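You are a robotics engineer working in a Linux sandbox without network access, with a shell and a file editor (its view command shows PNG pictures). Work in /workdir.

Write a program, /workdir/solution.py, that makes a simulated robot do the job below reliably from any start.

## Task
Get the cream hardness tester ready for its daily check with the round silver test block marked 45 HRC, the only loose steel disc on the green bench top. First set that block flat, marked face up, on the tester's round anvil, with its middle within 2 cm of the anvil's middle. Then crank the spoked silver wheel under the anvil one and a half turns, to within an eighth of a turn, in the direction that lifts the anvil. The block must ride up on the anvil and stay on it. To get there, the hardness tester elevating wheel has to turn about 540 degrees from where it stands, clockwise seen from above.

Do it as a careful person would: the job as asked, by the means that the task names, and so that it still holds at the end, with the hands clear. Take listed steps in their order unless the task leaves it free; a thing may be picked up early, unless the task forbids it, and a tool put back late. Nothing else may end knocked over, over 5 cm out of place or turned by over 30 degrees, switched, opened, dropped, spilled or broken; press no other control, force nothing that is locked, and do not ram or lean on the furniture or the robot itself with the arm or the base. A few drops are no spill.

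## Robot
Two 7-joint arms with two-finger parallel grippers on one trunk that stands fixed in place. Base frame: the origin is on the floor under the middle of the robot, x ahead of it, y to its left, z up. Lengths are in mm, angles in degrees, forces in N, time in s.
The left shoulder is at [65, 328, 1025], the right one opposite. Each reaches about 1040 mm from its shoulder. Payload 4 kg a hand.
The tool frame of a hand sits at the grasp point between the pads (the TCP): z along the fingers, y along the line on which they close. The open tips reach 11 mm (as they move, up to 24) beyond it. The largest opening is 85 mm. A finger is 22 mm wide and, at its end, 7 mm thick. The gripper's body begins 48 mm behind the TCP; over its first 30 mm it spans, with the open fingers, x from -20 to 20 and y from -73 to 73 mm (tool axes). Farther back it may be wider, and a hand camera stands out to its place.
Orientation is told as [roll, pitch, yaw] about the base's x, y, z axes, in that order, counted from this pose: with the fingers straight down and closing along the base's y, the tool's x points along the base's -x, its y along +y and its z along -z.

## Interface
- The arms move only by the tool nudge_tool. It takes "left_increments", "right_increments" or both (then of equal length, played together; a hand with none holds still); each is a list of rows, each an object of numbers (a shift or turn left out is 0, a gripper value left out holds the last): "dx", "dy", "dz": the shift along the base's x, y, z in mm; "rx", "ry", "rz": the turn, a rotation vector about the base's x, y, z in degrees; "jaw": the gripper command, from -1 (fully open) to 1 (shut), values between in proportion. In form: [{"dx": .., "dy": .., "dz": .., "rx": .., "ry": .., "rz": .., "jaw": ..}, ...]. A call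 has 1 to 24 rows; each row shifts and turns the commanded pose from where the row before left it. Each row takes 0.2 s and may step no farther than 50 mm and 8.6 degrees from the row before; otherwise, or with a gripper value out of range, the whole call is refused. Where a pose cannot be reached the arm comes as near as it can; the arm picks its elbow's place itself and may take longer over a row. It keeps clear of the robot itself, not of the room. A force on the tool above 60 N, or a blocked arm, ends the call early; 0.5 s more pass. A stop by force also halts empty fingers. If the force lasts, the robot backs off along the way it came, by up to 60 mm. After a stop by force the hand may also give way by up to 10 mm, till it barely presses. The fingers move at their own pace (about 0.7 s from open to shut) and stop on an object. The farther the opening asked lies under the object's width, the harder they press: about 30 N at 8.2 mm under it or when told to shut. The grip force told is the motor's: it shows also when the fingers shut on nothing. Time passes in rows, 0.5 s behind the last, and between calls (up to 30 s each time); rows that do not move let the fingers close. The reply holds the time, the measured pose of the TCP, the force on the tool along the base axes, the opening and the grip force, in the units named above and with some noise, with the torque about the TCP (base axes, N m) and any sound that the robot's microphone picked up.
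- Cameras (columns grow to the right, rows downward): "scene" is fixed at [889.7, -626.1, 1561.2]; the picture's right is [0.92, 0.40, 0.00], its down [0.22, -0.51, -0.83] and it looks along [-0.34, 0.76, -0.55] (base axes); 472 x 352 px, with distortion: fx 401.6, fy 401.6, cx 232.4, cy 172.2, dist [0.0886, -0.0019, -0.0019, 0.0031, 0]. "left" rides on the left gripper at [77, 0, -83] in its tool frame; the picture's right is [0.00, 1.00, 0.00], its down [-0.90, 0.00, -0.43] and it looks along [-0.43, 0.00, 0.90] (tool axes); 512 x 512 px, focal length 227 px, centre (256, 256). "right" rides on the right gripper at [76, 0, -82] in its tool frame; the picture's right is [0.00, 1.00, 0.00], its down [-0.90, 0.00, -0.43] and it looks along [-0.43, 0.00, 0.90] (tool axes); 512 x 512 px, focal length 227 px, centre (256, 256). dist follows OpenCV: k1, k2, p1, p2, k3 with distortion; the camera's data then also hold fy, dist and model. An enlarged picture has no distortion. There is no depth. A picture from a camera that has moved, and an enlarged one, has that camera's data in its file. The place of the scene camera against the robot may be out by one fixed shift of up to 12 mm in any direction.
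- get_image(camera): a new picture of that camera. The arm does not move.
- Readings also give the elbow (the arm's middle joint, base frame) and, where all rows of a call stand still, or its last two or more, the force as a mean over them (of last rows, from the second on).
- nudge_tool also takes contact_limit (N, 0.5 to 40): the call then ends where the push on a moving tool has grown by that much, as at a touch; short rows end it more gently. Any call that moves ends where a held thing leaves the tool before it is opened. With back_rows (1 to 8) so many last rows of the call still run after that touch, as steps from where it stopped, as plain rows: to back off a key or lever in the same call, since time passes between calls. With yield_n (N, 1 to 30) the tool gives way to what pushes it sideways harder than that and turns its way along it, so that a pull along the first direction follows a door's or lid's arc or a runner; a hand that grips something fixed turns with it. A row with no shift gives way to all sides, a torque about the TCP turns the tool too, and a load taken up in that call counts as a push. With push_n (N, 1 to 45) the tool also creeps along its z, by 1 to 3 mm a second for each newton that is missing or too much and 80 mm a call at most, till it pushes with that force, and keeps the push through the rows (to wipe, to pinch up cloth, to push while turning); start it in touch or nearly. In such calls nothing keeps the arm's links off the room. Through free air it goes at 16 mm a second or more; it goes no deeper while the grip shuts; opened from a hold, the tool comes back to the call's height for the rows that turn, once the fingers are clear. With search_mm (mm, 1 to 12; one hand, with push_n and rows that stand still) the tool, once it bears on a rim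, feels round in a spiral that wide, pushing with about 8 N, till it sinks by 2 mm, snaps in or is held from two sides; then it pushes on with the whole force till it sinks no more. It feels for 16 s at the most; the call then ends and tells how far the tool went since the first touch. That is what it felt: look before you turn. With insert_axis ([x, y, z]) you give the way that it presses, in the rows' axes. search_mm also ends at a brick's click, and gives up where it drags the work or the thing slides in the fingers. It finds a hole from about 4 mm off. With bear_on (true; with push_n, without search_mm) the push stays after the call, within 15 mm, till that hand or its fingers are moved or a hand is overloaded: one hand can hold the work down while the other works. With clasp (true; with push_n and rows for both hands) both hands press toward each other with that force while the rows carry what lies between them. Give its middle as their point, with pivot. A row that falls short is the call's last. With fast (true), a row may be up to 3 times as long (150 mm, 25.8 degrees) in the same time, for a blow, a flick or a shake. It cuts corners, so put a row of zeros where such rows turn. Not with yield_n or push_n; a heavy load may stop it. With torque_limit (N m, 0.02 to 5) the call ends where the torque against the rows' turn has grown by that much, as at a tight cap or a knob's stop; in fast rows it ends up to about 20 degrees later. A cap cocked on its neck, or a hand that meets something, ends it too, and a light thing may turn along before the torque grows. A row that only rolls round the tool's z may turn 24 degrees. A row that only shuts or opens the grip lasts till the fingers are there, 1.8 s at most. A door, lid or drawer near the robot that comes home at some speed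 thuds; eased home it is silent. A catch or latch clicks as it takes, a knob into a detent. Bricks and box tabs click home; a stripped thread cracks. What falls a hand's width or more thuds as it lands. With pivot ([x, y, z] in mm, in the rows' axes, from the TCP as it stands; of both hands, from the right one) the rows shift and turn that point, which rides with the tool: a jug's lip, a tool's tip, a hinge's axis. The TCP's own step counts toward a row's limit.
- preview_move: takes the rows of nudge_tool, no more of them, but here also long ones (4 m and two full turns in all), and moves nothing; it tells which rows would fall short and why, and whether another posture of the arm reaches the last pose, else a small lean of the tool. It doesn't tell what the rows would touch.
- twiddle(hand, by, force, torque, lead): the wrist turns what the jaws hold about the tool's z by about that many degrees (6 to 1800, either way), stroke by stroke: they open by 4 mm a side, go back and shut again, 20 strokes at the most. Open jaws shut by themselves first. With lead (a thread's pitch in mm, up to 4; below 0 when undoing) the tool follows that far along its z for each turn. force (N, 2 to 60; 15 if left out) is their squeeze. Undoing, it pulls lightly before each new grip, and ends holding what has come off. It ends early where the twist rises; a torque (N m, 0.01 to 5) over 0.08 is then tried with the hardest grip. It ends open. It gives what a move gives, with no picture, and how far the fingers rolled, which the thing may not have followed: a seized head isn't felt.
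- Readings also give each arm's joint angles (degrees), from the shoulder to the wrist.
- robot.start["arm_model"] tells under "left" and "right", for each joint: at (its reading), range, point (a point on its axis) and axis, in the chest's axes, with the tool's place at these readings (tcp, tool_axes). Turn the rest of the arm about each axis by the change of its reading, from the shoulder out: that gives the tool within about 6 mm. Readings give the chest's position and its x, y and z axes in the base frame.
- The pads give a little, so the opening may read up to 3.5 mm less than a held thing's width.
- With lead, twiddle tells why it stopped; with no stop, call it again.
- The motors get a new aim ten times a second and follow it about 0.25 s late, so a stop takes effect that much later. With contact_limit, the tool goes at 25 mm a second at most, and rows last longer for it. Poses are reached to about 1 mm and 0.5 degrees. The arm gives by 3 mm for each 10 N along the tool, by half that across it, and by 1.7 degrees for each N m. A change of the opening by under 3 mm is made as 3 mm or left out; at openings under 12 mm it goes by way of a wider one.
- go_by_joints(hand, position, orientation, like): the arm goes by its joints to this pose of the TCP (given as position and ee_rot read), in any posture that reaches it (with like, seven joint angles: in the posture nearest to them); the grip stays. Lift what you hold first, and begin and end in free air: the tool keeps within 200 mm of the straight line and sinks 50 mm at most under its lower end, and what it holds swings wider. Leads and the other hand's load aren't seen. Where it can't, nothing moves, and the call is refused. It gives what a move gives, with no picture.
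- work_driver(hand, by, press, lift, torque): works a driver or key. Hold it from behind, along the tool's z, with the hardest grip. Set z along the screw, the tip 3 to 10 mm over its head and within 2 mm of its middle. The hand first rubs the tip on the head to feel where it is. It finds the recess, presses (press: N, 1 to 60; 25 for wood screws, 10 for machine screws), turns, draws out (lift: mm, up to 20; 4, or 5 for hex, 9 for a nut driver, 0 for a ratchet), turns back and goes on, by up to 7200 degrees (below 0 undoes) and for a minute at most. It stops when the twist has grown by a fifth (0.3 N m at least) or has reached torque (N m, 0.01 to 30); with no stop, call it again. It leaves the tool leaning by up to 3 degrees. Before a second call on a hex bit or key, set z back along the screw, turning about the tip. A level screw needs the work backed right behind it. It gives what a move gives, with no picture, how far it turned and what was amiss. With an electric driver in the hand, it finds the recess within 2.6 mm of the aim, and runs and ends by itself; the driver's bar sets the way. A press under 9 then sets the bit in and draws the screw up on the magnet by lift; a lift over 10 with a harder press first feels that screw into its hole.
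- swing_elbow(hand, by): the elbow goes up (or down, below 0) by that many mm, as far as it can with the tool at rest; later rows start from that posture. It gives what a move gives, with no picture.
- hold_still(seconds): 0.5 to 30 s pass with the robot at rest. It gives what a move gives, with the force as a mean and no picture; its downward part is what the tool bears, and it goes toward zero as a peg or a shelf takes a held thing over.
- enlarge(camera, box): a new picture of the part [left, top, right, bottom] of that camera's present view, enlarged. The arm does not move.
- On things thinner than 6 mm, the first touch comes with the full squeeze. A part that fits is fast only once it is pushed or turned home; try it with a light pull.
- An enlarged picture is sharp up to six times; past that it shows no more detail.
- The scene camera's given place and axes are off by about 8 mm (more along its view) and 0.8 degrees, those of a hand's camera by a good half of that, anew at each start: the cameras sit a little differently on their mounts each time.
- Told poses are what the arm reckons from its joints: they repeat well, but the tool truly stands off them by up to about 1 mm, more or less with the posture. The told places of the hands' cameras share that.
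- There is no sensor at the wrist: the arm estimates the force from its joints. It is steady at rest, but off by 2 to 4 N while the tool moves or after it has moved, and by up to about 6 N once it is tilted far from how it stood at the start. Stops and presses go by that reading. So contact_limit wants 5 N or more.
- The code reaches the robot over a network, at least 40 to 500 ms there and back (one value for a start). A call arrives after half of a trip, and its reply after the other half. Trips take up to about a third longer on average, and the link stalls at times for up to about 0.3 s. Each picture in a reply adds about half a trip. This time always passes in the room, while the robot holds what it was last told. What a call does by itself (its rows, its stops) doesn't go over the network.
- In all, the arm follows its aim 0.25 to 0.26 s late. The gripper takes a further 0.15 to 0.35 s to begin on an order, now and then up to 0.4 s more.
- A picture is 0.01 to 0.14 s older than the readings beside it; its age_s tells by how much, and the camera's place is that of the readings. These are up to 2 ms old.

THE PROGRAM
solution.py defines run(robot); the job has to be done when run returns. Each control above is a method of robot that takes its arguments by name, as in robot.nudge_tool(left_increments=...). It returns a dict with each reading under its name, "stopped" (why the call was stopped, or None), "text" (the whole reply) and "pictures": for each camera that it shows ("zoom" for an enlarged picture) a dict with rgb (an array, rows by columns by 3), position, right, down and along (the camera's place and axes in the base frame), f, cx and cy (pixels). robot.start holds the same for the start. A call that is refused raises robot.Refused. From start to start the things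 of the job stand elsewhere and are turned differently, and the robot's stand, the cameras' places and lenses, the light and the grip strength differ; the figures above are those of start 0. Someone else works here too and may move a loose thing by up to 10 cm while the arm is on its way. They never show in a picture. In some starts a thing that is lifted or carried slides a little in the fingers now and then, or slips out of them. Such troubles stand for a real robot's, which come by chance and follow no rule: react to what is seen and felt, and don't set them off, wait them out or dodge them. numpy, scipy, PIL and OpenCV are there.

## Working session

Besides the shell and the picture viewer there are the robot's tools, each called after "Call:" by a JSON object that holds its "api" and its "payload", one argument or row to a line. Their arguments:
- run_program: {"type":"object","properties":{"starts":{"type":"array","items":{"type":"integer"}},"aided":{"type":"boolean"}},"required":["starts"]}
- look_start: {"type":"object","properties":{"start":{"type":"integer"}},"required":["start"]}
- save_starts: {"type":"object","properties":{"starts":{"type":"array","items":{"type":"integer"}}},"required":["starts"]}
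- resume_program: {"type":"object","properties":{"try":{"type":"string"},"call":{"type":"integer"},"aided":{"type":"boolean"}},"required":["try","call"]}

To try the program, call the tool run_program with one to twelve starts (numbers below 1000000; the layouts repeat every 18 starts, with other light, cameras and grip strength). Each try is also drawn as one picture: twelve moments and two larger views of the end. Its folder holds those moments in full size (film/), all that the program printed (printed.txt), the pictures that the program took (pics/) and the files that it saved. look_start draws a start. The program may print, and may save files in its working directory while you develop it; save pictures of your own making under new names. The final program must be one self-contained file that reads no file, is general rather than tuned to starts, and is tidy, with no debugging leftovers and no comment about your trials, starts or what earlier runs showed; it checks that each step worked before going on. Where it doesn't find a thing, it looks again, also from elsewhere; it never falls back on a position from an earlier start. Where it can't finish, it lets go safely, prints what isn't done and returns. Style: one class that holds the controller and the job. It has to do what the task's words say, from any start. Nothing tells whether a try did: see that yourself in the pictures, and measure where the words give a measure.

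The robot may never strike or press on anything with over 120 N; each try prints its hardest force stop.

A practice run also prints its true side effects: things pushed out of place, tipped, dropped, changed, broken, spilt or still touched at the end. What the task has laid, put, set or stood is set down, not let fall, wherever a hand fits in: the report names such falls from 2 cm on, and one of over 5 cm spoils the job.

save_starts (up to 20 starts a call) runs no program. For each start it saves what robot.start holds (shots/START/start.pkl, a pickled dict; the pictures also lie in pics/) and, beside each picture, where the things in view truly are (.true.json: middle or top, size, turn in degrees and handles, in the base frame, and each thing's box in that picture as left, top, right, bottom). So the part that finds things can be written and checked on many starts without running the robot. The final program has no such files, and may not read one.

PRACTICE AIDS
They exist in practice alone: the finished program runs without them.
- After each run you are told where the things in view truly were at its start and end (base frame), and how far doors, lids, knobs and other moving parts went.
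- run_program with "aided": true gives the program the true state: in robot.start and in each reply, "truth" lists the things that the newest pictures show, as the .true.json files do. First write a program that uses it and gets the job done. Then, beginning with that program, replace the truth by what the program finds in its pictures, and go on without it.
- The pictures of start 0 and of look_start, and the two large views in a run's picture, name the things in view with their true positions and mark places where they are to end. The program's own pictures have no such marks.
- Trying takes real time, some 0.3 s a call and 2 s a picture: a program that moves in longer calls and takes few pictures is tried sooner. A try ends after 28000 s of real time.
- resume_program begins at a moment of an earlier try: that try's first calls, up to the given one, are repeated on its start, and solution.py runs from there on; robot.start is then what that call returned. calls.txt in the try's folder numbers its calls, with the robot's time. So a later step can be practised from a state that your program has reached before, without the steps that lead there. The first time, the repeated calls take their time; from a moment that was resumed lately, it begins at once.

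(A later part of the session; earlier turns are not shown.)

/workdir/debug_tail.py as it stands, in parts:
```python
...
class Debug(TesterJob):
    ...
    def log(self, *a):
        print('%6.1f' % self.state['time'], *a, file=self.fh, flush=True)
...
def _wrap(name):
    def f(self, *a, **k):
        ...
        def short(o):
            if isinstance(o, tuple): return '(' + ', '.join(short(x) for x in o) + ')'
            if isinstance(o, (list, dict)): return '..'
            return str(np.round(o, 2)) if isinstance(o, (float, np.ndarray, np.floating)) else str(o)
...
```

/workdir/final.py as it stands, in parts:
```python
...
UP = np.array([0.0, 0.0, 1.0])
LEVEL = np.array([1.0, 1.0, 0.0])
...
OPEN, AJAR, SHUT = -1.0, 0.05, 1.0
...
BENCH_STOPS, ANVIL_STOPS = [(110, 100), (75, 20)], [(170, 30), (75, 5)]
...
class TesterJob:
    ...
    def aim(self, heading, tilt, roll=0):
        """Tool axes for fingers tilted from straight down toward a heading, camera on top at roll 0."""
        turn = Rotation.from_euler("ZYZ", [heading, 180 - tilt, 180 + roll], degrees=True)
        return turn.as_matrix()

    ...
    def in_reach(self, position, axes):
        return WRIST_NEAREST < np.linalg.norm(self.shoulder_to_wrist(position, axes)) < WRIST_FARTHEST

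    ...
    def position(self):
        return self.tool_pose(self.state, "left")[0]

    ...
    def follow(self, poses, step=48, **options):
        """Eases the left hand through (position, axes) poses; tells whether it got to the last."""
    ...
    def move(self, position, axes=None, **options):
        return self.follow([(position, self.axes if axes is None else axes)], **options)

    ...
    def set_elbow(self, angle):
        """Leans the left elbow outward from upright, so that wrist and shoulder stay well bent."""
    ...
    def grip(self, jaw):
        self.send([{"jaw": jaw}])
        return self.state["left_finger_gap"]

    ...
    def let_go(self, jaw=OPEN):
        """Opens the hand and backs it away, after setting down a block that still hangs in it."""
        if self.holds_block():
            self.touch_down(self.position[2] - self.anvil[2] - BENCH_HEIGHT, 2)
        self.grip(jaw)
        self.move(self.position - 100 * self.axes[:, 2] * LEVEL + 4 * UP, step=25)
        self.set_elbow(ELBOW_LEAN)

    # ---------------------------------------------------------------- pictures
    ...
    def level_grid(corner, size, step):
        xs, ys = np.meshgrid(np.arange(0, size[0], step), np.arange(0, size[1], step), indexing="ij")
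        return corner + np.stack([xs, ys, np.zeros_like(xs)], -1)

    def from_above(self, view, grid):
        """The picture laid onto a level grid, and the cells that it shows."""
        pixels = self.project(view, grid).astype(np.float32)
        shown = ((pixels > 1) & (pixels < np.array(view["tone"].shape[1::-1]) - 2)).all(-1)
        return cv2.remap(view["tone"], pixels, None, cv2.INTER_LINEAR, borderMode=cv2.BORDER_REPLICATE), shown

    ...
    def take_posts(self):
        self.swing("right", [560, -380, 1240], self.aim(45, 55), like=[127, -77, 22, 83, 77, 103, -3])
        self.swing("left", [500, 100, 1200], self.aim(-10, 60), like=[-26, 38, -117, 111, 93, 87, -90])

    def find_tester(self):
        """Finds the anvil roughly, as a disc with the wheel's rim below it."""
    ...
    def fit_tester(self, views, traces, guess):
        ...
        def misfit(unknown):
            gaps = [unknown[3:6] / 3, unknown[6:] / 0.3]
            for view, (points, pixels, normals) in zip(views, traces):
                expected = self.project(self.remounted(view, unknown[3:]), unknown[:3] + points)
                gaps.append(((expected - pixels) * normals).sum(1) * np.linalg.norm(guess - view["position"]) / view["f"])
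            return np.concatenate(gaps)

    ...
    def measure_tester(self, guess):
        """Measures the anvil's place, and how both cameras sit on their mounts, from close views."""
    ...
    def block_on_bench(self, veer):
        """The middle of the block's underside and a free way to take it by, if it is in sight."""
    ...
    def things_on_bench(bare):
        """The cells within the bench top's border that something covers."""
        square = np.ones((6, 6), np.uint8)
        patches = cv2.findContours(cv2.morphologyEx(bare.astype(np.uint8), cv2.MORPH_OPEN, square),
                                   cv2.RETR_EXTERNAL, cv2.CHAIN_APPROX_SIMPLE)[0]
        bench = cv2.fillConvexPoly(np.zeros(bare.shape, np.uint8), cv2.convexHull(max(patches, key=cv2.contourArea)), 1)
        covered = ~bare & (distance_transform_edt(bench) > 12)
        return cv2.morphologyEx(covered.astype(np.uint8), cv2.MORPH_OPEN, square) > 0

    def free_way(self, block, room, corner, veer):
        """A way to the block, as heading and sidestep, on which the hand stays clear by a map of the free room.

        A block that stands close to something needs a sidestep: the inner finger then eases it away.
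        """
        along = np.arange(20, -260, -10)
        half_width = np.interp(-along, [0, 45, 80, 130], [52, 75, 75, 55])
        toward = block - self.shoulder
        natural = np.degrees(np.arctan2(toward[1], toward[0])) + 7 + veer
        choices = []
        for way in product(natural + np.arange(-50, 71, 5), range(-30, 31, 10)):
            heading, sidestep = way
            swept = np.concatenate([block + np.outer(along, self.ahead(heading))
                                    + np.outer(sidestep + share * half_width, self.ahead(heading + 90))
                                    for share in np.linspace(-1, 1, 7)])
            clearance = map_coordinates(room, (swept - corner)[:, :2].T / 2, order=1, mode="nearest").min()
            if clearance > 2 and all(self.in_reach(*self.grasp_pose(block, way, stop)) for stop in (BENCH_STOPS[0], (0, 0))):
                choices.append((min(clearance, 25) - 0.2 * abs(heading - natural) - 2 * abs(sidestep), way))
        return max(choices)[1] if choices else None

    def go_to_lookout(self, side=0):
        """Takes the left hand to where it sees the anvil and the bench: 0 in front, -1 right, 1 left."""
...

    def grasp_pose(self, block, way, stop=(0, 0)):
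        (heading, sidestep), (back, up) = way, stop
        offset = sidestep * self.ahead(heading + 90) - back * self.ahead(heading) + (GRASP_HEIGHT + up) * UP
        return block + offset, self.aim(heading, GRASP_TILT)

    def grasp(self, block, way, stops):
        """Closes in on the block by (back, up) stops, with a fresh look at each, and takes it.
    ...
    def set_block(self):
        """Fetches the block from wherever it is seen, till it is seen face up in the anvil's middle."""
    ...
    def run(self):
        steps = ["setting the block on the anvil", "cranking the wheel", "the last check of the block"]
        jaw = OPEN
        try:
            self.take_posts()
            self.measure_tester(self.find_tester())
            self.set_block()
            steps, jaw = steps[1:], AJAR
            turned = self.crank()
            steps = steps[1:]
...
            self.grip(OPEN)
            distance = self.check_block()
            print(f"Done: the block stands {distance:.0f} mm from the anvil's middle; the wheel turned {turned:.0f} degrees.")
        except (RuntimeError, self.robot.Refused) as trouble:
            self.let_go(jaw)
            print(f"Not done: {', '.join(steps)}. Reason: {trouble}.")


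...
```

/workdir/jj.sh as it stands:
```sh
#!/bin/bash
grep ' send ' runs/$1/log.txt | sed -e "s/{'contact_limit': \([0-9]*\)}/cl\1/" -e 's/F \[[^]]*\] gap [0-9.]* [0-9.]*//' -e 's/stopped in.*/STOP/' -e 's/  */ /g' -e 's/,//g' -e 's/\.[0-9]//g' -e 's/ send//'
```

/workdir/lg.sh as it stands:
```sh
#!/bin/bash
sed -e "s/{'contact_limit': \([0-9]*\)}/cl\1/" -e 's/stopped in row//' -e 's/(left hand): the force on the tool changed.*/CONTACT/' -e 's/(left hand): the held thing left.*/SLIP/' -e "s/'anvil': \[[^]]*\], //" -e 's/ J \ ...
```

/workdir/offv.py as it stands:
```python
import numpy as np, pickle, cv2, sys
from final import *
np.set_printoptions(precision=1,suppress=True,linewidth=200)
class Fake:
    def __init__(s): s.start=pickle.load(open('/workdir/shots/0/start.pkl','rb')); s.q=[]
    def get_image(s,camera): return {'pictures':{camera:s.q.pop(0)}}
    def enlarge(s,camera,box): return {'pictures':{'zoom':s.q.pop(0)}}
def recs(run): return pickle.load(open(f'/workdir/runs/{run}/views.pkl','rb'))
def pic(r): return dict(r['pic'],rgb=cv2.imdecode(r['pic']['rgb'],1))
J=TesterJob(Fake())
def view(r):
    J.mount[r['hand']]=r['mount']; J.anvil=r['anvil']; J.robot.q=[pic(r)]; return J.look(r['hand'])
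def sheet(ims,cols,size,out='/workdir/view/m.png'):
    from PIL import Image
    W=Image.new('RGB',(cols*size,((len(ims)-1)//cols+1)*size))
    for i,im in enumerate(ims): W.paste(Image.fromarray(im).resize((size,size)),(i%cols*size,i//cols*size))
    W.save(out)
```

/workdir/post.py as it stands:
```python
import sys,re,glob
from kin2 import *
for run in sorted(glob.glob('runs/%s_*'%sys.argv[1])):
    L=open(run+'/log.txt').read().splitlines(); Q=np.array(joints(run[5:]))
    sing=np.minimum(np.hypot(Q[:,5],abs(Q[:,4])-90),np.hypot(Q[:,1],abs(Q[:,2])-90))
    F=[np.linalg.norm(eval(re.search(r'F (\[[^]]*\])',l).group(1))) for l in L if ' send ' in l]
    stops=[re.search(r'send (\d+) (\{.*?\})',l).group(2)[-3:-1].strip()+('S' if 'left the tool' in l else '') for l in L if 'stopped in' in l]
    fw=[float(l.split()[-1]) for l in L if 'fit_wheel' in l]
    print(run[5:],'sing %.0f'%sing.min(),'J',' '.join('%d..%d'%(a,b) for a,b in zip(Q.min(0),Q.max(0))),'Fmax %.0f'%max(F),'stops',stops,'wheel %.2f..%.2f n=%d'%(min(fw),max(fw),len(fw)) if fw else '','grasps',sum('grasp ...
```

```bash
cd /workdir && sed -i 's/ - 2 \* abs(sidestep), way/ - 1.5 * abs(sidestep), way/' final.py && cat > near_tail.py <<'E'

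class Near(Debug):
    def run(self):
        rng = np.random.default_rng(int(abs(self.robot.start['pictures']['scene']['position'][0]) * 100))
        self.take_posts(); self.measure_tester(self.find_tester())
        tx, ty = rng.uniform(-105, -55), rng.uniform(-140, -133)
        for n in range(8):
            self.go_to_lookout(); block, way = self.block_on_bench(0)
            hold = self.grasp(block, way, BENCH_STOPS)
            if hold is not None:
                R = self.aim(0, 68); z = self.position[2] + 4
                ok = self.follow([(self.position + 4 * UP, self.axes), ((self.anvil + [-190, ty, 0] - R @ hold) * LEVEL + z * UP, R), ((self.anvil + [-160, ty, 0] - R @ hold) * LEVEL + z * UP, R)], step=20)
                self.let_go()
                if ok: break
            else: self.let_go()
        self.grip(0.6); p = (self.anvil + [tx - 28 - 20, ty, 0]) * LEVEL + (z - 6) * UP
        self.move(p * [0, 1, 1] + self.position * [1, 0, 0]); self.move(p, step=8); self.move(p - [90, 0, 0]); self.grip(OPEN)
        self.log('PLACED', round(tx), round(ty))
        try: self.set_block(); print('set')
        except RuntimeError as e: self.let_go(); print(e)
def run(robot):
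    job = Near(robot)
    try: job.run()
    finally: _pickle.dump(job.views, open('views.pkl', 'wb'))
E
sed -i "s/if isinstance(o, (list, dict)): return '..'/if isinstance(o, (list, dict)): return '..'/" debug_tail.py; cat final.py debug_tail.py near_tail.py > solution.py
```

```text
(no output)
```

Call:
{"api": "run_program", "payload": {
  "starts": [1,4,8,16],
  "aided": true
}}

```text
start 1: the program ran to its end; ended at 191 s after 93 calls; force stops 0; side effects: none; picture: runs/015_start1/film.png
truly, at the start (base frame, mm): test block middle [766.0, -53.0, 868.0], turned -163.0 degrees; hardness tester anvil top [880.0, 150.0, 1110.0], turned -90.0 degrees; hardness tester elevating wheel middle [874.0, 150.0, 991.0], turned to -0.0 degrees (shut 0.0, open 720.0)
truly, at the end (base frame, mm): test block middle [881.0, 150.0, 1128.0], turned 144.0 degrees; hardness tester anvil top [880.0, 150.0, 1110.0], turned -90.0 degrees; hardness tester elevating wheel middle [874.0, 150.0, 991.0], turned to -0.0 degrees (shut 0.0, open 720.0); hardness tester indenter middle [880.0, 150.0, 1199.0], slid to -0.0 (shut 0.0, open 4.0); hardness tester anvil middle [880.0, 150.0, 1076.0], slid to -0.0 (shut 0.0, open 14.0)
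truly, parts that move: hardness tester elevating wheel turns from 0 (shut) to 720 (open) degrees: -0 at the start, -0 to -0 on the way, -0 at the end; hardness tester indenter slides from 0 (shut) to 4 (open) mm: -0 at the start, -0 to -0 on the way, -0 at the end; hardness tester anvil slides from 0 (shut) to 14 (open) mm: -0 at the start, -0 to -0 on the way, -0 at the end; hardness tester load lever turns from 0 (shut) to 70 (open) degrees: -0 at the start, -0 to -0 on the way, -0 at the end; testing bench blocks drawer slides from 0 (shut) to 360 (open) mm: 0 at the start, 0 to 0 on the way, 0 at the end; testing bench anvils drawer slides from 0 (shut) to 360 (open) mm: 0 at the start, 0 to 0 on the way, 0 at the end
set

start 4: the program ran to its end; ended at 187 s after 87 calls; force stops 0; side effects: none; picture: runs/015_start4/film.png
truly, at the start (base frame, mm): test block middle [747.0, -170.0, 868.0], turned 42.0 degrees; hardness tester anvil top [880.0, 50.0, 1110.0], turned -90.0 degrees; hardness tester elevating wheel middle [874.0, 50.0, 991.0], turned to -0.0 degrees (shut 0.0, open 720.0)
truly, at the end (base frame, mm): test block middle [880.0, 49.0, 1128.0], turned 19.0 degrees; hardness tester anvil top [880.0, 50.0, 1110.0], turned -90.0 degrees; hardness tester elevating wheel middle [874.0, 50.0, 991.0], turned to -0.0 degrees (shut 0.0, open 720.0); hardness tester indenter middle [880.0, 50.0, 1199.0], slid to -0.0 (shut 0.0, open 4.0); hardness tester anvil middle [880.0, 50.0, 1076.0], slid to -0.0 (shut 0.0, open 14.0)
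truly, parts that move: hardness tester elevating wheel turns from 0 (shut) to 720 (open) degrees: -0 at the start, -0 to -0 on the way, -0 at the end; hardness tester indenter slides from 0 (shut) to 4 (open) mm: -0 at the start, -0 to -0 on the way, -0 at the end; hardness tester anvil slides from 0 (shut) to 14 (open) mm: -0 at the start, -0 to -0 on the way, -0 at the end; hardness tester load lever turns from 0 (shut) to 70 (open) degrees: -0 at the start, -0 to -0 on the way, -0 at the end; testing bench blocks drawer slides from 0 (shut) to 360 (open) mm: 0 at the start, 0 to 0 on the way, 0 at the end; testing bench anvils drawer slides from 0 (shut) to 360 (open) mm: 0 at the start, 0 to 0 on the way, 0 at the end
set

start 8: the program ran to its end; ended at 181 s after 88 calls; force stops 0; side effects: none; picture: runs/015_start8/film.png
truly, at the start (base frame, mm): test block middle [735.0, -78.0, 868.0], turned -148.0 degrees; hardness tester anvil top [880.0, 100.0, 1110.0], turned -90.0 degrees; hardness tester elevating wheel middle [874.0, 100.0, 991.0], turned to -0.0 degrees (shut 0.0, open 720.0)
truly, at the end (base frame, mm): test block middle [880.0, 100.0, 1128.0], turned -164.0 degrees; hardness tester anvil top [880.0, 100.0, 1110.0], turned -90.0 degrees; hardness tester elevating wheel middle [874.0, 100.0, 991.0], turned to -0.0 degrees (shut 0.0, open 720.0); hardness tester indenter middle [880.0, 100.0, 1199.0], slid to -0.0 (shut 0.0, open 4.0); hardness tester anvil middle [880.0, 100.0, 1076.0], slid to -0.0 (shut 0.0, open 14.0)
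truly, parts that move: hardness tester elevating wheel turns from 0 (shut) to 720 (open) degrees: -0 at the start, -0 to -0 on the way, -0 at the end; hardness tester indenter slides from 0 (shut) to 4 (open) mm: -0 at the start, -0 to -0 on the way, -0 at the end; hardness tester anvil slides from 0 (shut) to 14 (open) mm: -0 at the start, -0 to -0 on the way, -0 at the end; testing bench blocks drawer slides from 0 (shut) to 360 (open) mm: 0 at the start, 0 to 0 on the way, 0 at the end; testing bench anvils drawer slides from 0 (shut) to 360 (open) mm: 0 at the start, 0 to 0 on the way, 0 at the end
set

start 16: the program ran to its end; ended at 181 s after 87 calls; force stops 0; side effects: none; picture: runs/015_start16/film.png
truly, at the start (base frame, mm): test block middle [770.0, -60.0, 868.0], turned -123.0 degrees; hardness tester anvil top [930.0, 150.0, 1110.0], turned -90.0 degrees; hardness tester elevating wheel middle [925.0, 150.0, 991.0], turned to -0.0 degrees (shut 0.0, open 720.0)
truly, at the end (base frame, mm): test block middle [930.0, 151.0, 1128.0], turned -156.0 degrees; hardness tester anvil top [930.0, 150.0, 1110.0], turned -90.0 degrees; hardness tester elevating wheel middle [925.0, 150.0, 991.0], turned to -0.0 degrees (shut 0.0, open 720.0); hardness tester indenter middle [930.0, 150.0, 1199.0], slid to -0.0 (shut 0.0, open 4.0); hardness tester anvil middle [930.0, 150.0, 1076.0], slid to -0.0 (shut 0.0, open 14.0)
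truly, parts that move: hardness tester elevating wheel turns from 0 (shut) to 720 (open) degrees: -0 at the start, -0 to -0 on the way, -0 at the end; hardness tester indenter slides from 0 (shut) to 4 (open) mm: -0 at the start, -0 to -0 on the way, -0 at the end; hardness tester anvil slides from 0 (shut) to 14 (open) mm: -0 at the start, -0 to -0 on the way, -0 at the end; hardness tester load lever turns from 0 (shut) to 70 (open) degrees: -0 at the start, -0 to -0 on the way, -0 at the end; testing bench blocks drawer slides from 0 (shut) to 360 (open) mm: 0 at the start, 0 to 0 on the way, 0 at the end; testing bench anvils drawer slides from 0 (shut) to 360 (open) mm: 0 at the start, 0 to 0 on the way, 0 at the end
set
```

```bash
cd /workdir && cp final.py solution.py; python3 post.py 015; for r in 1 4 8 16; do echo == $r; ./lg.sh 015_start$r | sed -n '/PLACED/,/carry/p' | grep -v -e elbow -e let_go -e marked -e on_anvil | sed -e "s/, 'wheel.*//" -e 's/send//' | grep -e PLACED -e bench -e 'grasp' -e ' 9 cl12' -e '8 cl12' -e 'carry' -e 'gap [0-7]' | cut -c1-140; done
```

```text
015_start1 sing 30 J -56..29 29..87 -116..-54 29..124 92..165 38..113 -130..-10 Fmax 5 stops ['6', '6', '6', '6']  grasps 4 failed 2
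015_start16 sing 34 J -53..28 34..88 -116..-56 24..128 92..168 33..105 -122..-5 Fmax 10 stops ['6', '6', '6']  grasps 4 failed 2
015_start4 sing 35 J -36..39 35..89 -116..-54 18..122 92..156 36..110 -124..-10 Fmax 7 stops ['6', '6', '6']  grasps 4 failed 2
015_start8 sing 33 J -48..26 33..84 -116..-55 60..125 92..160 46..113 -126..-9 Fmax 8 stops ['6', '6', '6', '6']  grasps 4 failed 2
== 1
 87.1 PLACED -77 -134
 91.3 block_on_bench -> ([802.4 12. 850.82], (18.8, -30)) {'block': [805.0, 14.0, 868.0, 0]
 105.5  9 cl12 [813.8, -16.5, 872.6] F [-1.5, -0.3, 2.0] gap 85.0 0.5 
 108.0  1 {} [814.0, -16.7, 873.6] F [-1.7, -1.5, 0.8] gap 0.0 30.5 
 108.0 grasp -> None {'block': [866.0, -1.0, 868.0, 0]
 116.4 block_on_bench -> ([862.4 -2. 850.82], (19.51, -20)) {'block': [866.0, -1.0, 868.0, 0]
 130.8  9 cl12 [873.0, -20.5, 872.8] F [0.2, 1.6, 2.6] gap 85.0 0.7 
 133.0  1 {} [873.0, -21.2, 873.8] F [0.4, -1.0, 4.1] gap 55.3 39.7 
 133.0 grasp -> None {'block': [886.0, -16.0, 868.0, 0]
 135.2  12 cl6 [873.0, -21.3, 873.8] F [0.5, -0.8, 3.0] gap 55.3 39.7 5 CONTACT
 143.4 block_on_bench -> ([882.4 -18. 850.82], (19.05, 0)) {'block': [886.0, -16.0, 868.0, 0]
 157.5  9 cl12 [885.0, -18.4, 873.0] F [0.7, -2.1, 2.1] gap 85.0 0.1 
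 159.6  1 {} [885.0, -17.4, 873.1] F [0.7, -1.3, 2.1] gap 54.9 38.9 
 159.6 grasp -> [-20.65 1.84 8.38] {'block': [886.0, -17.0, 868.0, 0]
 165.7  24 {} [690.3, 169.4, 917.8] F [3.6, -0.3, -4.1] gap 54.9 40.0 
 169.8  13 {} [836.0, 153.6, 1150.9] F [0.9, 0.8, -4.7] gap 54.9 39.8 
 173.8  19 cl6 [835.8, 153.7, 1133.2] F [2.8, 0.7, 1.3] gap 54.9 39.6 16 CONTACT
 173.8 carry -> True {'block': [838.0, 154.0, 1128.0, 0]
== 4
 110.4 PLACED -93 -135
 113.5 block_on_bench -> ([784.78 -84.6 849.75], (7.18, -30)) {'block': [790.0, -85.0, 868.0, 0]
 128.3  9 cl12 [792.5, -114.7, 870.9] F [-5.1, -0.5, 4.0] gap 85.1 0.0 
 130.5  1 {} [792.4, -115.0, 870.6] F [-2.6, -3.4, 3.0] gap 0.0 14.9 
 130.5 grasp -> None {'block': [846.0, -110.0, 868.0, 0]
 138.6 block_on_bench -> ([ 842.78 -110.6 849.75], (12.58, -10)) {'block': [847.0, -110.0, 868.0, 0]
 154.0  9 cl12 [848.7, -120.7, 871.1] F [-3.1, 0.1, 2.3] gap 85.1 0.0 
 156.2  1 {} [849.1, -119.4, 872.9] F [0.9, 0.7, 4.5] gap 55.2 20.8 
 156.2 grasp -> [-21.01 -0.07 9.8 ] {'block': [851.0, -119.0, 868.0, 0]
 161.5  20 {} [688.5, 69.2, 916.2] F [0.2, -2.3, -6.3] gap 55.2 21.1 
 165.7  13 {} [835.4, 53.2, 1150.9] F [2.2, -1.4, -6.2] gap 54.3 19.2 
 169.4  19 cl6 [835.6, 53.3, 1135.6] F [1.3, 0.1, -0.3] gap 54.3 19.8 14 CONTACT
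 169.4 carry -> True {'block': [838.0, 53.0, 1128.0, 0]
== 8
 105.2 PLACED -104 -137
 108.3 block_on_bench -> ([775.78 -39.55 850.58], (4.64, -20)) {'block': [779.0, -39.0, 868.0, 0]
 122.8  9 cl12 [780.8, -60.1, 872.0] F [1.3, -1.0, 0.8] gap 85.3 0.0 
 124.8  1 {} [781.4, -59.5, 873.7] F [0.0, 2.3, 2.8] gap 55.6 43.7 
 124.8 grasp -> None {'block': [791.0, -59.0, 868.0, 0]
 127.1  12 cl6 [781.5, -59.7, 873.6] F [1.8, 0.8, 1.4] gap 55.6 43.3 5 CONTACT
 133.9 block_on_bench -> ([787.78 -59.55 850.58], (8.79, -10)) {'block': [791.0, -59.0, 868.0, 0]
 148.5  9 cl12 [792.7, -70.4, 873.0] F [1.5, -2.2, 0.1] gap 84.8 0.0 
 150.6  1 {} [792.6, -70.1, 874.1] F [1.3, 1.8, 2.6] gap 54.7 43.4 
 150.6 grasp -> [-21.22 1.56 10.24] {'block': [795.0, -70.0, 868.0, 0]
 155.5  18 {} [689.0, 119.8, 917.7] F [2.1, -2.9, -7.0] gap 54.7 43.6 
 159.8  13 {} [836.6, 104.0, 1152.1] F [1.4, -3.6, -6.3] gap 54.7 43.7 
 163.9  19 cl6 [836.8, 103.6, 1134.4] F [2.1, -2.5, -2.0] gap 54.7 42.9 16 CONTACT
 163.9 carry -> True {'block': [839.0, 103.0, 1128.0, 0]
== 16
 106.2 PLACED -78 -133
 109.2 block_on_bench -> ([854.51 19.42 850.42], (15.66, -30)) {'block': [857.0, 18.0, 868.0, 0]
 123.6  9 cl12 [865.8, -10.2, 872.6] F [-3.7, 2.6, -2.8] gap 85.3 1.6 
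 125.9  1 {} [866.3, -10.4, 874.4] F [-2.0, 2.5, 0.1] gap 44.6 44.6 
 125.9 grasp -> None {'block': [904.0, 0.0, 868.0, 0]
 133.7 block_on_bench -> ([902.51 1.42 850.42], (15.7, -20)) {'block': [904.0, 0.0, 868.0, 0]
 148.2  9 cl12 [911.3, -17.9, 872.3] F [-2.7, 0.4, -3.2] gap 85.3 0.1 
 150.3  1 {} [911.3, -17.9, 874.4] F [-2.6, 1.1, -1.5] gap 55.1 44.2 
 150.3 grasp -> [-19.77 -0.35 15.14] {'block': [917.0, -16.0, 868.0, 0]
 155.9  22 {} [734.5, 171.7, 917.8] F [-1.8, 1.9, -9.2] gap 55.1 44.4 
 160.0  13 {} [882.0, 155.7, 1152.0] F [-1.0, 0.6, -9.7] gap 55.1 44.4 
 164.1  19 cl6 [881.7, 155.3, 1133.7] F [-0.7, 1.7, -4.4] gap 55.1 44.1 16 CONTACT
 164.1 carry -> True {'block': [888.0, 155.0, 1128.0, 0]
```

```bash
cd /workdir && sed -i 's/range(-30, 31, 10)/range(-30, 31, 5)/' final.py && ./jj.sh 013_start33 | awk 'NR>=27 && NR<=52' | cut -c1-110; ./jj.sh 013_start33 | grep cl25 | cut -c1-100
```

```text
 92 elbow 102 [629 186 991] J [-27 87 -110 128 139 99 11] E [429 531 1054] 
 93 6 {} [675 231 993] J [-44 93 -114 117 127 67 42] E [351 633 1008] 
 95 elbow 102 [675 231 993] J [-46 89 -109 117 126 62 39] E [342 642 1038] 
 98 8 cl12 [736 198 992] J [-39 89 -107 106 127 58 43] E [379 604 1041] 
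 99 1 {} [737 198 995] J [-39 89 -107 106 127 58 42] E [379 604 1039] 
 101 5 cl25 [756 223 995] J [-44 91 -109 90 92 46 89] E [354 631 1024] 
 103 1 {} [756 223 995] J [-44 91 -109 89 91 46 89] E [355 631 1025] 
 104 elbow 102 [756 224 995] J [-44 88 -106 90 90 44 89] E [352 632 1047] 
 105 3 {} [703 275 985] J [-54 90 -107 99 88 44 89] E [295 679 1027] 
 109 15 {} [661 106 993] J [0 72 -88 103 132 110 -18] E [458 342 1160] 
 111 elbow 102 [662 106 992] J [0 80 -96 103 140 117 -11] E [473 339 1107] 
 114 8 cl12 [728 124 992] J [-3 71 -84 94 132 98 -12] E [454 364 1168] 
 116 1 {} [729 124 994] J [-3 71 -83 94 133 98 -12] E [454 364 1170] 
 121 16 cl25 [751 217 995] J [-46 78 -92 90 74 30 96] E [335 635 1118] 
 123 1 {} [751 217 995] J [-46 78 -92 90 74 29 96] E [335 635 1119] 
 124 elbow 102 [751 218 995] J [-44 89 -107 90 91 44 86] E [353 632 1040] 
 126 3 {} [700 271 987] J [-54 89 -106 104 99 43 75] E [294 679 1040] 
 127 1 cl15 [696 262 992] J [-54 88 -106 104 99 44 73] E [298 676 1049] 
 130 14 {} [661 106 992] J [0 71 -86 103 130 109 -19] E [456 342 1168] 
 132 elbow 102 [661 106 992] J [0 80 -96 103 140 117 -10] E [473 340 1107] 
 135 8 cl12 [729 124 992] J [-4 71 -83 94 132 98 -13] E [454 365 1169] 
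 136 1 {} [729 124 993] J [-3 71 -83 94 133 98 -13] E [454 365 1170] 
 141 16 cl25 [752 218 993] J [-46 78 -92 90 74 29 95] E [335 635 1118] 
 143 1 {} [752 217 993] J [-46 78 -92 90 74 29 95] E [335 635 1118] 
 145 elbow 102 [751 217 993] J [-44 89 -107 90 91 44 87] E [354 631 1041] 
 146 3 {} [701 273 991] J [-54 89 -106 103 97 43 77] E [293 680 1040] 
 101 5 cl25 [756 223 995] J [-44 91 -109 90 92 46 89] E [354 631 1024] 
 121 16 cl25 [751 217 995] J [-46 78 -92 90 74 30 96] E [335 635 1118] 
 141 16 cl25 [752 218 993] J [-46 78 -92 90 74 29 95] E [335 635 1118] 
 162 16 cl25 [756 223 994] J [-46 79 -92 89 74 28 94] E [334 637 1113] 
 181 16 cl25 [756 221 995] J [-46 78 -92 89 75 28 93] E [334 636 1116] 
 196 6 cl25 [752 219 993] J [-44 91 -109 90 92 46 90] E [356 630 1026] 
 216 16 cl25 [756 223 994] J [-47 78 -92 89 74 28 95] E [333 637 1116] 
 236 15 cl25 [757 223 995] J [-46 79 -92 89 75 29 93] E [335 637 1112] 
 257 16 cl25 [751 217 995] J [-46 78 -92 89 73 29 96] E [335 634 1122] 
 279 16 cl25 [752 219 994] J [-46 78 -91 89 73 29 96] E [334 635 1120] 
 300 15 cl25 [752 218 994] J [-46 72 -84 94 82 20 77] E [325 625 1165] 
```

```bash
cd /workdir && python3 - <<'E'
s=open('/workdir/final.py').read()
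def rep(a,b):
    global s
    assert s.count(a)==1,(a,s.count(a)); s=s.replace(a,b)
rep('''+ 4 * UP, step=25)
        self.set_elbow(ELBOW_LEAN)
''','''+ 4 * UP, step=25)
''')
rep('''                self.let_go()
            misses =''','''                self.let_go()
                self.set_elbow(ELBOW_LEAN)
            misses =''')
rep('''            if clearance > 2 and all(self.in_reach(*self.grasp_pose(block, way, stop)) for stop in (BENCH_STOPS[0], (0, 0))):
''','''            poses = self.grasp_pose(block, way, BENCH_STOPS[0]), self.grasp_pose(block, way)
            if clearance > 2 and all(self.in_reach(*pose) for pose in poses):
''')
rep('''                gaps.append(((expected - pixels) * normals).sum(1) * np.linalg.norm(guess - view["position"]) / view["f"])
''','''                pixel_size = np.linalg.norm(guess - view["position"]) / view["f"]
                gaps.append(((expected - pixels) * normals).sum(1) * pixel_size)
''')
rep('''        bench = cv2.fillConvexPoly(np.zeros(bare.shape, np.uint8), cv2.convexHull(max(patches, key=cv2.contourArea)), 1)
''','''        border = cv2.convexHull(max(patches, key=cv2.contourArea))
        bench = cv2.fillConvexPoly(np.zeros(bare.shape, np.uint8), border, 1)
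''')
rep('''            print(f"Done: the block stands {distance:.0f} mm from the anvil's middle; the wheel turned {turned:.0f} degrees.")
''','''            print(f"Done: the block stands {distance:.0f} mm from the anvil's middle, "
                  f"and the wheel has turned by {turned:.0f} degrees.")
''')
open('/workdir/final.py','w').write(s)
E
awk 'length>120{print FILENAME": "FNR}' final.py; python3 -m pyflakes final.py 2>&1 | head; python3 fake.py | head -1; sed -n 1,55p final.py; sed -n '/# -* the block/,$p' final.py | sed -n '55,400p'
```

```text
python3.13: No module named pyflakes
[('ok', -26, 123), ('ok', -17, 134), ('ok', -29, 132), ('ok', -31, 123), ('ok', -28, 133), ('ok', -23, 134), ('ok', 4, 122), ('ok', -24, 133), ('ok', -22, 134), ('ok', -32, 122), ('ok', -34, 133)]
"""Readies a hardness tester: sets the test block on the anvil, then cranks the anvil up.

The left hand does the work. The right hand is parked where its camera sees the bench and the wheel.
Lengths are in mm and angles in degrees, in the robot's base frame. A heading is the level direction in
which the fingers point; a bearing is a place on the wheel, clockwise from its front as seen from above.
"""
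from itertools import product

import cv2
import numpy as np
from scipy.ndimage import distance_transform_edt, map_coordinates
from scipy.optimize import least_squares
from scipy.spatial.transform import Rotation

UP = np.array([0.0, 0.0, 1.0])
LEVEL = np.array([1.0, 1.0, 0.0])

# Round parts as (radius, height) profiles. The tester's heights count from the top of its anvil.
BLOCK = [(26, 0), (28, 2), (28, 34), (26, 36)]
ANVIL = [(60.5, 0), (61.7, -1.2), (61.7, -17.8), (60.5, -19)]
RIM = [(98, -108.5), (106.1, -111.9), (109.5, -120), (106.1, -128.1), (98, -131.5)]
HANDLE = [(7.5, -102), (12, -50)]
POST = [(17.6, -85), (17.6, -30)]
INDENTER = [(5, 65), (5, 110)]
HOLDER = [(21.8, 122), (21.8, 160)]
BLOCK_HEIGHT = 36
RIM_RADIUS, RIM_HEIGHT = 98, -120
BENCH_HEIGHT, ANVIL_RISE = -260, 10.5
FOOT_FRONT, FOOT_HALF_WIDTH = 113, 103

# The robot.
SHOULDER_FROM_CHEST = np.array([65.0, 328.0, 0.0])
WRIST_TO_TCP, WRIST_NEAREST, WRIST_FARTHEST = 310, 270, 720
OPEN, AJAR, SHUT = -1.0, 0.05, 1.0
ELBOW_LEAN, ELBOW_LEAN_AT_RIM = 58, 102

# Close views of the tester, as heading, tilt, roll, distance and height; three good ones are needed.
TESTER_VIEWS = [(0, 75, 90, 180, 60), (-22, 82, 0, 240, 20), (20, 82, 0, 240, 20),
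                (-5, 65, 0, 230, 80), (10, 75, 60, 230, 40)]

# The block is held with the fingers nearly level, so that the hand fits under the tester's head.
GRASP_TILT, GRASP_HEIGHT, PLACE_HEADING = 68, 22, -6
BENCH_STOPS, ANVIL_STOPS = [(110, 100), (75, 20)], [(170, 30), (75, 5)]
CLEAR_OF_WHEEL, CLEAR_OF_INDENTER = 190, 42
CENTRED, NEAR_ENOUGH = 10, 15
ATTEMPTS, MISSES = 25, 8

# The wheel is turned in strokes, with the rim pinched from above and below.
TURN, TURN_TOLERANCE, STROKES = 540, 10, 25
FIRST_BEARING, MIDDLE_BEARING, LAST_BEARING = -15, 10, 45
RIM_TILT, RIM_STANDOFF = 63, 70


class TesterJob:
    """Controller, vision and job. A step that cannot be done raises RuntimeError."""
        along = np.arange(20, -260, -10)
        half_width = np.interp(-along, [0, 45, 80, 130], [52, 75, 75, 55])
        toward = block - self.shoulder
        natural = np.degrees(np.arctan2(toward[1], toward[0])) + 7 + veer
        choices = []
        for way in product(natural + np.arange(-50, 71, 5), range(-30, 31, 5)):
            heading, sidestep = way
            swept = np.concatenate([block + np.outer(along, self.ahead(heading))
                                    + np.outer(sidestep + share * half_width, self.ahead(heading + 90))
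                                    for share in np.linspace(-1, 1, 7)])
            clearance = map_coordinates(room, (swept - corner)[:, :2].T / 2, order=1, mode="nearest").min()
            poses = self.grasp_pose(block, way, BENCH_STOPS[0]), self.grasp_pose(block, way)
            if clearance > 2 and all(self.in_reach(*pose) for pose in poses):
                choices.append((min(clearance, 25) - 0.2 * abs(heading - natural) - 1.5 * abs(sidestep), way))
        return max(choices)[1] if choices else None

    def go_to_lookout(self, side=0):
        """Takes the left hand to where it sees the anvil and the bench: 0 in front, -1 right, 1 left."""
        self.travel(self.anvil + [-330, -60 + 130 * side, 60], self.aim(-10 + 15 * side, 62))

    def grasp_pose(self, block, way, stop=(0, 0)):
        (heading, sidestep), (back, up) = way, stop
        offset = sidestep * self.ahead(heading + 90) - back * self.ahead(heading) + (GRASP_HEIGHT + up) * UP
        return block + offset, self.aim(heading, GRASP_TILT)

    def grasp(self, block, way, stops):
        """Closes in on the block by (back, up) stops, with a fresh look at each, and takes it.

        Gives the way from the TCP to the middle of the block's underside, or None where it failed.
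        """
        views = []
        for stop in stops:
            guard = {"contact_limit": 12} if views else {}
            if not self.move(*self.grasp_pose(block, way, stop), **guard):
                return None
            if not views:
                self.set_elbow(ELBOW_LEAN)
            views.append(self.look("left", block + 20 * UP, 100))
            block, score = self.locate(views[-1:], self.block_model, block, (18, 18, 0), 1)
            if score < 0.55:
                return None
        if not self.move(*self.grasp_pose(block, way), step=15, contact_limit=12):
            return None
        self.grip(SHUT)
        views.append(self.look("left", block + 20 * UP, 100))
        held, score = self.locate(views[-1:], self.block_model, block, (20, 20, 0), 1)
        if not self.holds_block() or score < 0.45 or np.linalg.norm((held - self.position) * LEVEL) > 8:
            return None
        if not self.marked_face_up(views, held):
            raise RuntimeError("the block's marked face is not on top")
        return self.axes.T @ (held - self.position)

    def carry(self, hold):
        """Carries the block low to the tester's front, up, and down onto the near part of the anvil."""
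        axes, forward = self.aim(PLACE_HEADING, GRASP_TILT), self.ahead(PLACE_HEADING)
        centre = self.anvil - axes @ hold
        lifted = self.position + 45 * UP
        path = [(lifted, self.axes)]
        depth = lifted[0] - (self.anvil[0] - CLEAR_OF_WHEEL + 10)
        if depth > 0:
            path.append((lifted - depth / self.axes[0, 2] * self.axes[:, 2] * LEVEL, self.axes))
        front = centre - CLEAR_OF_WHEEL * forward
        path.append((front * LEVEL + lifted[2] * UP, axes))
        over_wheel = [(front + 17 * UP, axes), (centre - CLEAR_OF_INDENTER * forward + 17 * UP, axes)]
        if self.follow(path, step=35) and self.holds_block() and self.follow(over_wheel):
            return self.holds_block() and self.touch_down(28, 1.5)
        if self.holds_block() and self.position[2] > self.anvil[2] + RIM_HEIGHT:
            self.move(front * LEVEL + self.position[2] * UP, contact_limit=15)
        return False

    def centre_on_anvil(self, hold):
        """Moves the held block, which stands on the anvil, to its middle and sets it down."""
        hover = (self.position[2] + 5) * UP
        middle = (self.anvil - self.axes @ hold) * LEVEL
        path = [(self.position * LEVEL + hover, self.axes), (middle + hover, self.axes)]
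        if self.follow(path, contact_limit=20) and self.touch_down(14, 1):
            self.grip(OPEN)

    def set_block(self):
        """Fetches the block from wherever it is seen, till it is seen face up in the anvil's middle."""
        misses = 0
        for _ in range(ATTEMPTS):
            side = (0, 0, -1, 1)[misses % 4]
            self.go_to_lookout(side)
            block, views = self.block_on_anvil(self.anvil)
            on_anvil, hold = block is not None, None
            if on_anvil:
                near = np.linalg.norm(block - self.anvil) < (NEAR_ENOUGH if misses else CENTRED)
                if near and self.marked_face_up(views, block):
                    return
                way = PLACE_HEADING, 0
            else:
                block, way = self.block_on_bench(10 * side)
            if way is not None:
                hold = self.grasp(block, way, ANVIL_STOPS if on_anvil else BENCH_STOPS)
                if hold is not None and (on_anvil or self.carry(hold)):
                    self.centre_on_anvil(hold)
                self.let_go()
                self.set_elbow(ELBOW_LEAN)
            misses = misses + 1 if hold is None else 0
            if misses == MISSES:
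                raise RuntimeError("the block is not in sight" if block is None else "the hand cannot get at the block")
        raise RuntimeError("the block did not stay in the hand long enough")

    # --------------------------------------------------------------- the wheel

    def fit_wheel(self, bearings):
        """For each of these bearings of the handle, how well new pictures bear it out."""
        views = [self.look(hand, self.anvil - 100 * UP, 150) for hand in ("left", "right")]
        scores = [np.mean([self.match(view, self.wheel_model(view, self.anvil, bearing), self.anvil[None])
                           for view in views]) for bearing in bearings]
        return np.convolve(scores, np.ones(5) / 5, "same")

    def read_wheel(self, lowest, highest, expected=None):
        """The handle's bearing, between two bearings; a weak fit counts only where it is expected."""
        bearings = np.arange(lowest, highest)
        for further_back in (0, 60, 120):
            if further_back:
                self.travel(*self.rim_pose(MIDDLE_BEARING, RIM_STANDOFF + further_back), lean=None)
            scores = self.fit_wheel(bearings)
            seen = bearings[scores.argmax()]
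            if scores.max() > (0.25 if expected is None or abs(seen - expected) < 12 else 0.4):
                return seen
        raise RuntimeError("the wheel's spokes cannot be made out")

    def rim_pose(self, bearing, standoff=0):
        axes = self.aim(-bearing, RIM_TILT, 90)
        point = self.anvil + (RIM_RADIUS + standoff) * self.outward(bearing) + RIM_HEIGHT * UP
        return point - 8 * axes[:, 2], axes

    def rim_arc(self, first, last, standoff=0):
        bearings = np.linspace(first, last, int(abs(last - first) / 4) + 2)
        return [self.rim_pose(bearing, standoff) for bearing in bearings[1:]]

    @staticmethod
    def free_bearing(handle):
        """The first bearing at which the rim can be pinched clear of the spokes and the handle."""
        for bearing in range(FIRST_BEARING, LAST_BEARING):
            from_handle = abs((bearing - handle + 180) % 360 - 180)
            if from_handle >= 28 and abs(from_handle - 120) >= 20:
                return bearing

    def stroke(self, first, last):
        """Pinches the rim at one bearing and takes it round to another; gives where the hand let go."""
        bearing = first
        self.set_elbow(ELBOW_LEAN_AT_RIM)
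        if self.move(*self.rim_pose(first), step=15, contact_limit=12) and 15 < self.grip(SHUT) < 30:
            self.follow(self.rim_arc(first, last), contact_limit=25)
            offset = self.position - self.anvil
            bearing = np.degrees(np.arctan2(offset[1], -offset[0]))
        self.grip(AJAR)
        self.set_elbow(ELBOW_LEAN_AT_RIM)
        self.travel(*self.rim_pose(bearing, RIM_STANDOFF), lean=None)
        return bearing

    def crank(self):
        """Turns the wheel stroke by stroke, reading it after each; gives the angle it has turned by."""
        self.grip(AJAR)
        start = handle = self.read_wheel(-180, 180)
        bearing, idle = MIDDLE_BEARING, 0
        self.travel(*self.rim_pose(bearing, RIM_STANDOFF + 30), ELBOW_LEAN_AT_RIM)
        for _ in range(STROKES):
            remaining = start + TURN - handle
            if remaining < TURN_TOLERANCE:
                return handle - start
            first = self.free_bearing(handle)
            if not self.follow(self.rim_arc(bearing, first, RIM_STANDOFF)):
                self.travel(*self.rim_pose(first, RIM_STANDOFF), lean=None)
            bearing = self.stroke(first, min(first + remaining + 4, LAST_BEARING))
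            expected = handle + bearing - first
            seen = self.read_wheel(handle - 15, expected + 25, expected)
            idle = idle + 1 if seen - handle < 4 else 0
            if idle == 3:
                raise RuntimeError(f"the wheel does not turn on after {seen - start:.0f} degrees")
            handle = seen
        raise RuntimeError(f"the wheel turned by only {handle - start:.0f} degrees")

    # ----------------------------------------------------------------- the job

    def check_block(self):
        """Makes sure that the block has ridden up on the anvil; gives its distance from the middle."""
        top = self.anvil + ANVIL_RISE * UP
        for side in (0, -1, 1):
            self.go_to_lookout(side)
            block, views = self.block_on_anvil(top)
            if block is not None and np.linalg.norm(block - top) < 20 and self.marked_face_up(views, block):
                return np.linalg.norm(block - top)
        raise RuntimeError("the block is not seen face up in the middle of the raised anvil")

    def run(self):
        steps = ["setting the block on the anvil", "cranking the wheel", "the last check of the block"]
        jaw = OPEN
        try:
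            self.take_posts()
            self.measure_tester(self.find_tester())
            self.set_block()
            steps, jaw = steps[1:], AJAR
            turned = self.crank()
            steps = steps[1:]
            self.travel(*self.rim_pose(MIDDLE_BEARING, RIM_STANDOFF + 60))
            self.grip(OPEN)
            distance = self.check_block()
            print(f"Done: the block stands {distance:.0f} mm from the anvil's middle, "
                  f"and the wheel has turned by {turned:.0f} degrees.")
        except (RuntimeError, self.robot.Refused) as trouble:
            self.let_go(jaw)
            print(f"Not done: {', '.join(steps)}. Reason: {trouble}.")


def run(robot):
    TesterJob(robot).run()
```

```bash
cd /workdir && cat > offm.py <<'E'
from offv import *
import glob,os,itertools
def ink(v,block):
    grid=J.level_grid(block+[-28,-28,36],(56,56),0.4); face=np.linalg.norm((grid-block)*LEVEL,axis=-1)<22
    tone=J.from_above(v,grid)[0].mean(-1); k=cv2.morphologyEx(tone,cv2.MORPH_BLACKHAT,np.ones((9,9),np.uint8)); return (k[face]>0.2).mean()*1000
for run in sorted(sum([glob.glob('runs/%s_*'%a) for a in sys.argv[1:]],[])):
    R=recs(run[5:]); out=[]
    for ctx,g in itertools.groupby(R,key=lambda r:r['ctx'][-1] if r['ctx'] else ''):
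        g=list(g)
        if ctx in('grasp','block_on_anvil'):
            for gg in ([g] if ctx=='grasp' else [g[i:i+2] for i in range(0,len(g),2)]):
                b=np.array(gg[-1]['true']['block'][:3])-18*UP
                if ctx=='grasp' and len(gg)<3 or ctx!='grasp' and b[2]<1000: continue
                out.append(ctx[0]+'/'.join('%.0f'%ink(view(r),b) for r in gg))
    L=open(run+'/log.txt').read().splitlines()
    sc=[L[i-1].split(',')[-1].strip(' )') for i,l in enumerate(L) if 'block_on_anvil -> ([' in l]; em=[float(L[i-1].split(',')[-1].strip(' )')) for i,l in enumerate(L) if 'block_on_anvil -> (None' in l]
    print(run[5:],' '.join(out),'| anvil fit',sc,'empty max',max(em))
E
python3 offm.py 012 013 015
```

```text
012_start0 g42/39/46 g40/39/44 b13/45 b14/75 | anvil fit ['0.72', '0.64'] empty max 0.18
012_start14 g46/46/45 g46/46/46 g47/47/48 g45/46/47 b27/32 b26/73 | anvil fit ['0.74', '0.69'] empty max 0.17
012_start15 g46/45/44 b28/16 b21/40 | anvil fit ['0.74', '0.71'] empty max 0.23
012_start21 g44/41/46 b14/51 b14/68 | anvil fit ['0.71', '0.69'] empty max 0.25
013_start23 g49/49/48 g48/48/48 g48/48/47 g48/49/47 g49/49/48 b31/34 b28/67 | anvil fit ['0.77', '0.72'] empty max 0.18
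013_start24 g49/49/51 b35/37 b34/60 | anvil fit ['0.76', '0.77'] empty max 0.2
013_start25 g47/47/48 b35/31 b31/56 | anvil fit ['0.78', '0.76'] empty max 0.18
013_start26 g44/45/46 g44/44/45 g45/44/45 b24/27 b22/61 | anvil fit ['0.64', '0.62'] empty max 0.17
013_start27 g51/52/50 g53/52/50 g53/54/51 g0/0/0 | anvil fit [] empty max 0.19
013_start28 g46/46/45 b33/36 b32/78 | anvil fit ['0.8', '0.73'] empty max 0.2
013_start29 g53/51/52 b20/14 b27/43 | anvil fit ['0.75', '0.75'] empty max 0.17
013_start33 g55/57/51 b52/35 b49/72 | anvil fit ['0.8', '0.77'] empty max 0.18
015_start1 g51/52/51 g0/0/47 g0/0/51 g51/52/52 b25/15 | anvil fit ['0.67'] empty max 0.22
015_start16 g50/51/48 g0/0/53 g0/0/50 b35/12 | anvil fit ['0.79'] empty max 0.23
015_start4 g46/46/48 g0/0/42 g48/47/48 b32/40 | anvil fit ['0.81'] empty max 0.19
015_start8 g44/44/45 g2/1/44 g0/0/45 b21/5 | anvil fit ['0.78'] empty max 0.18
```

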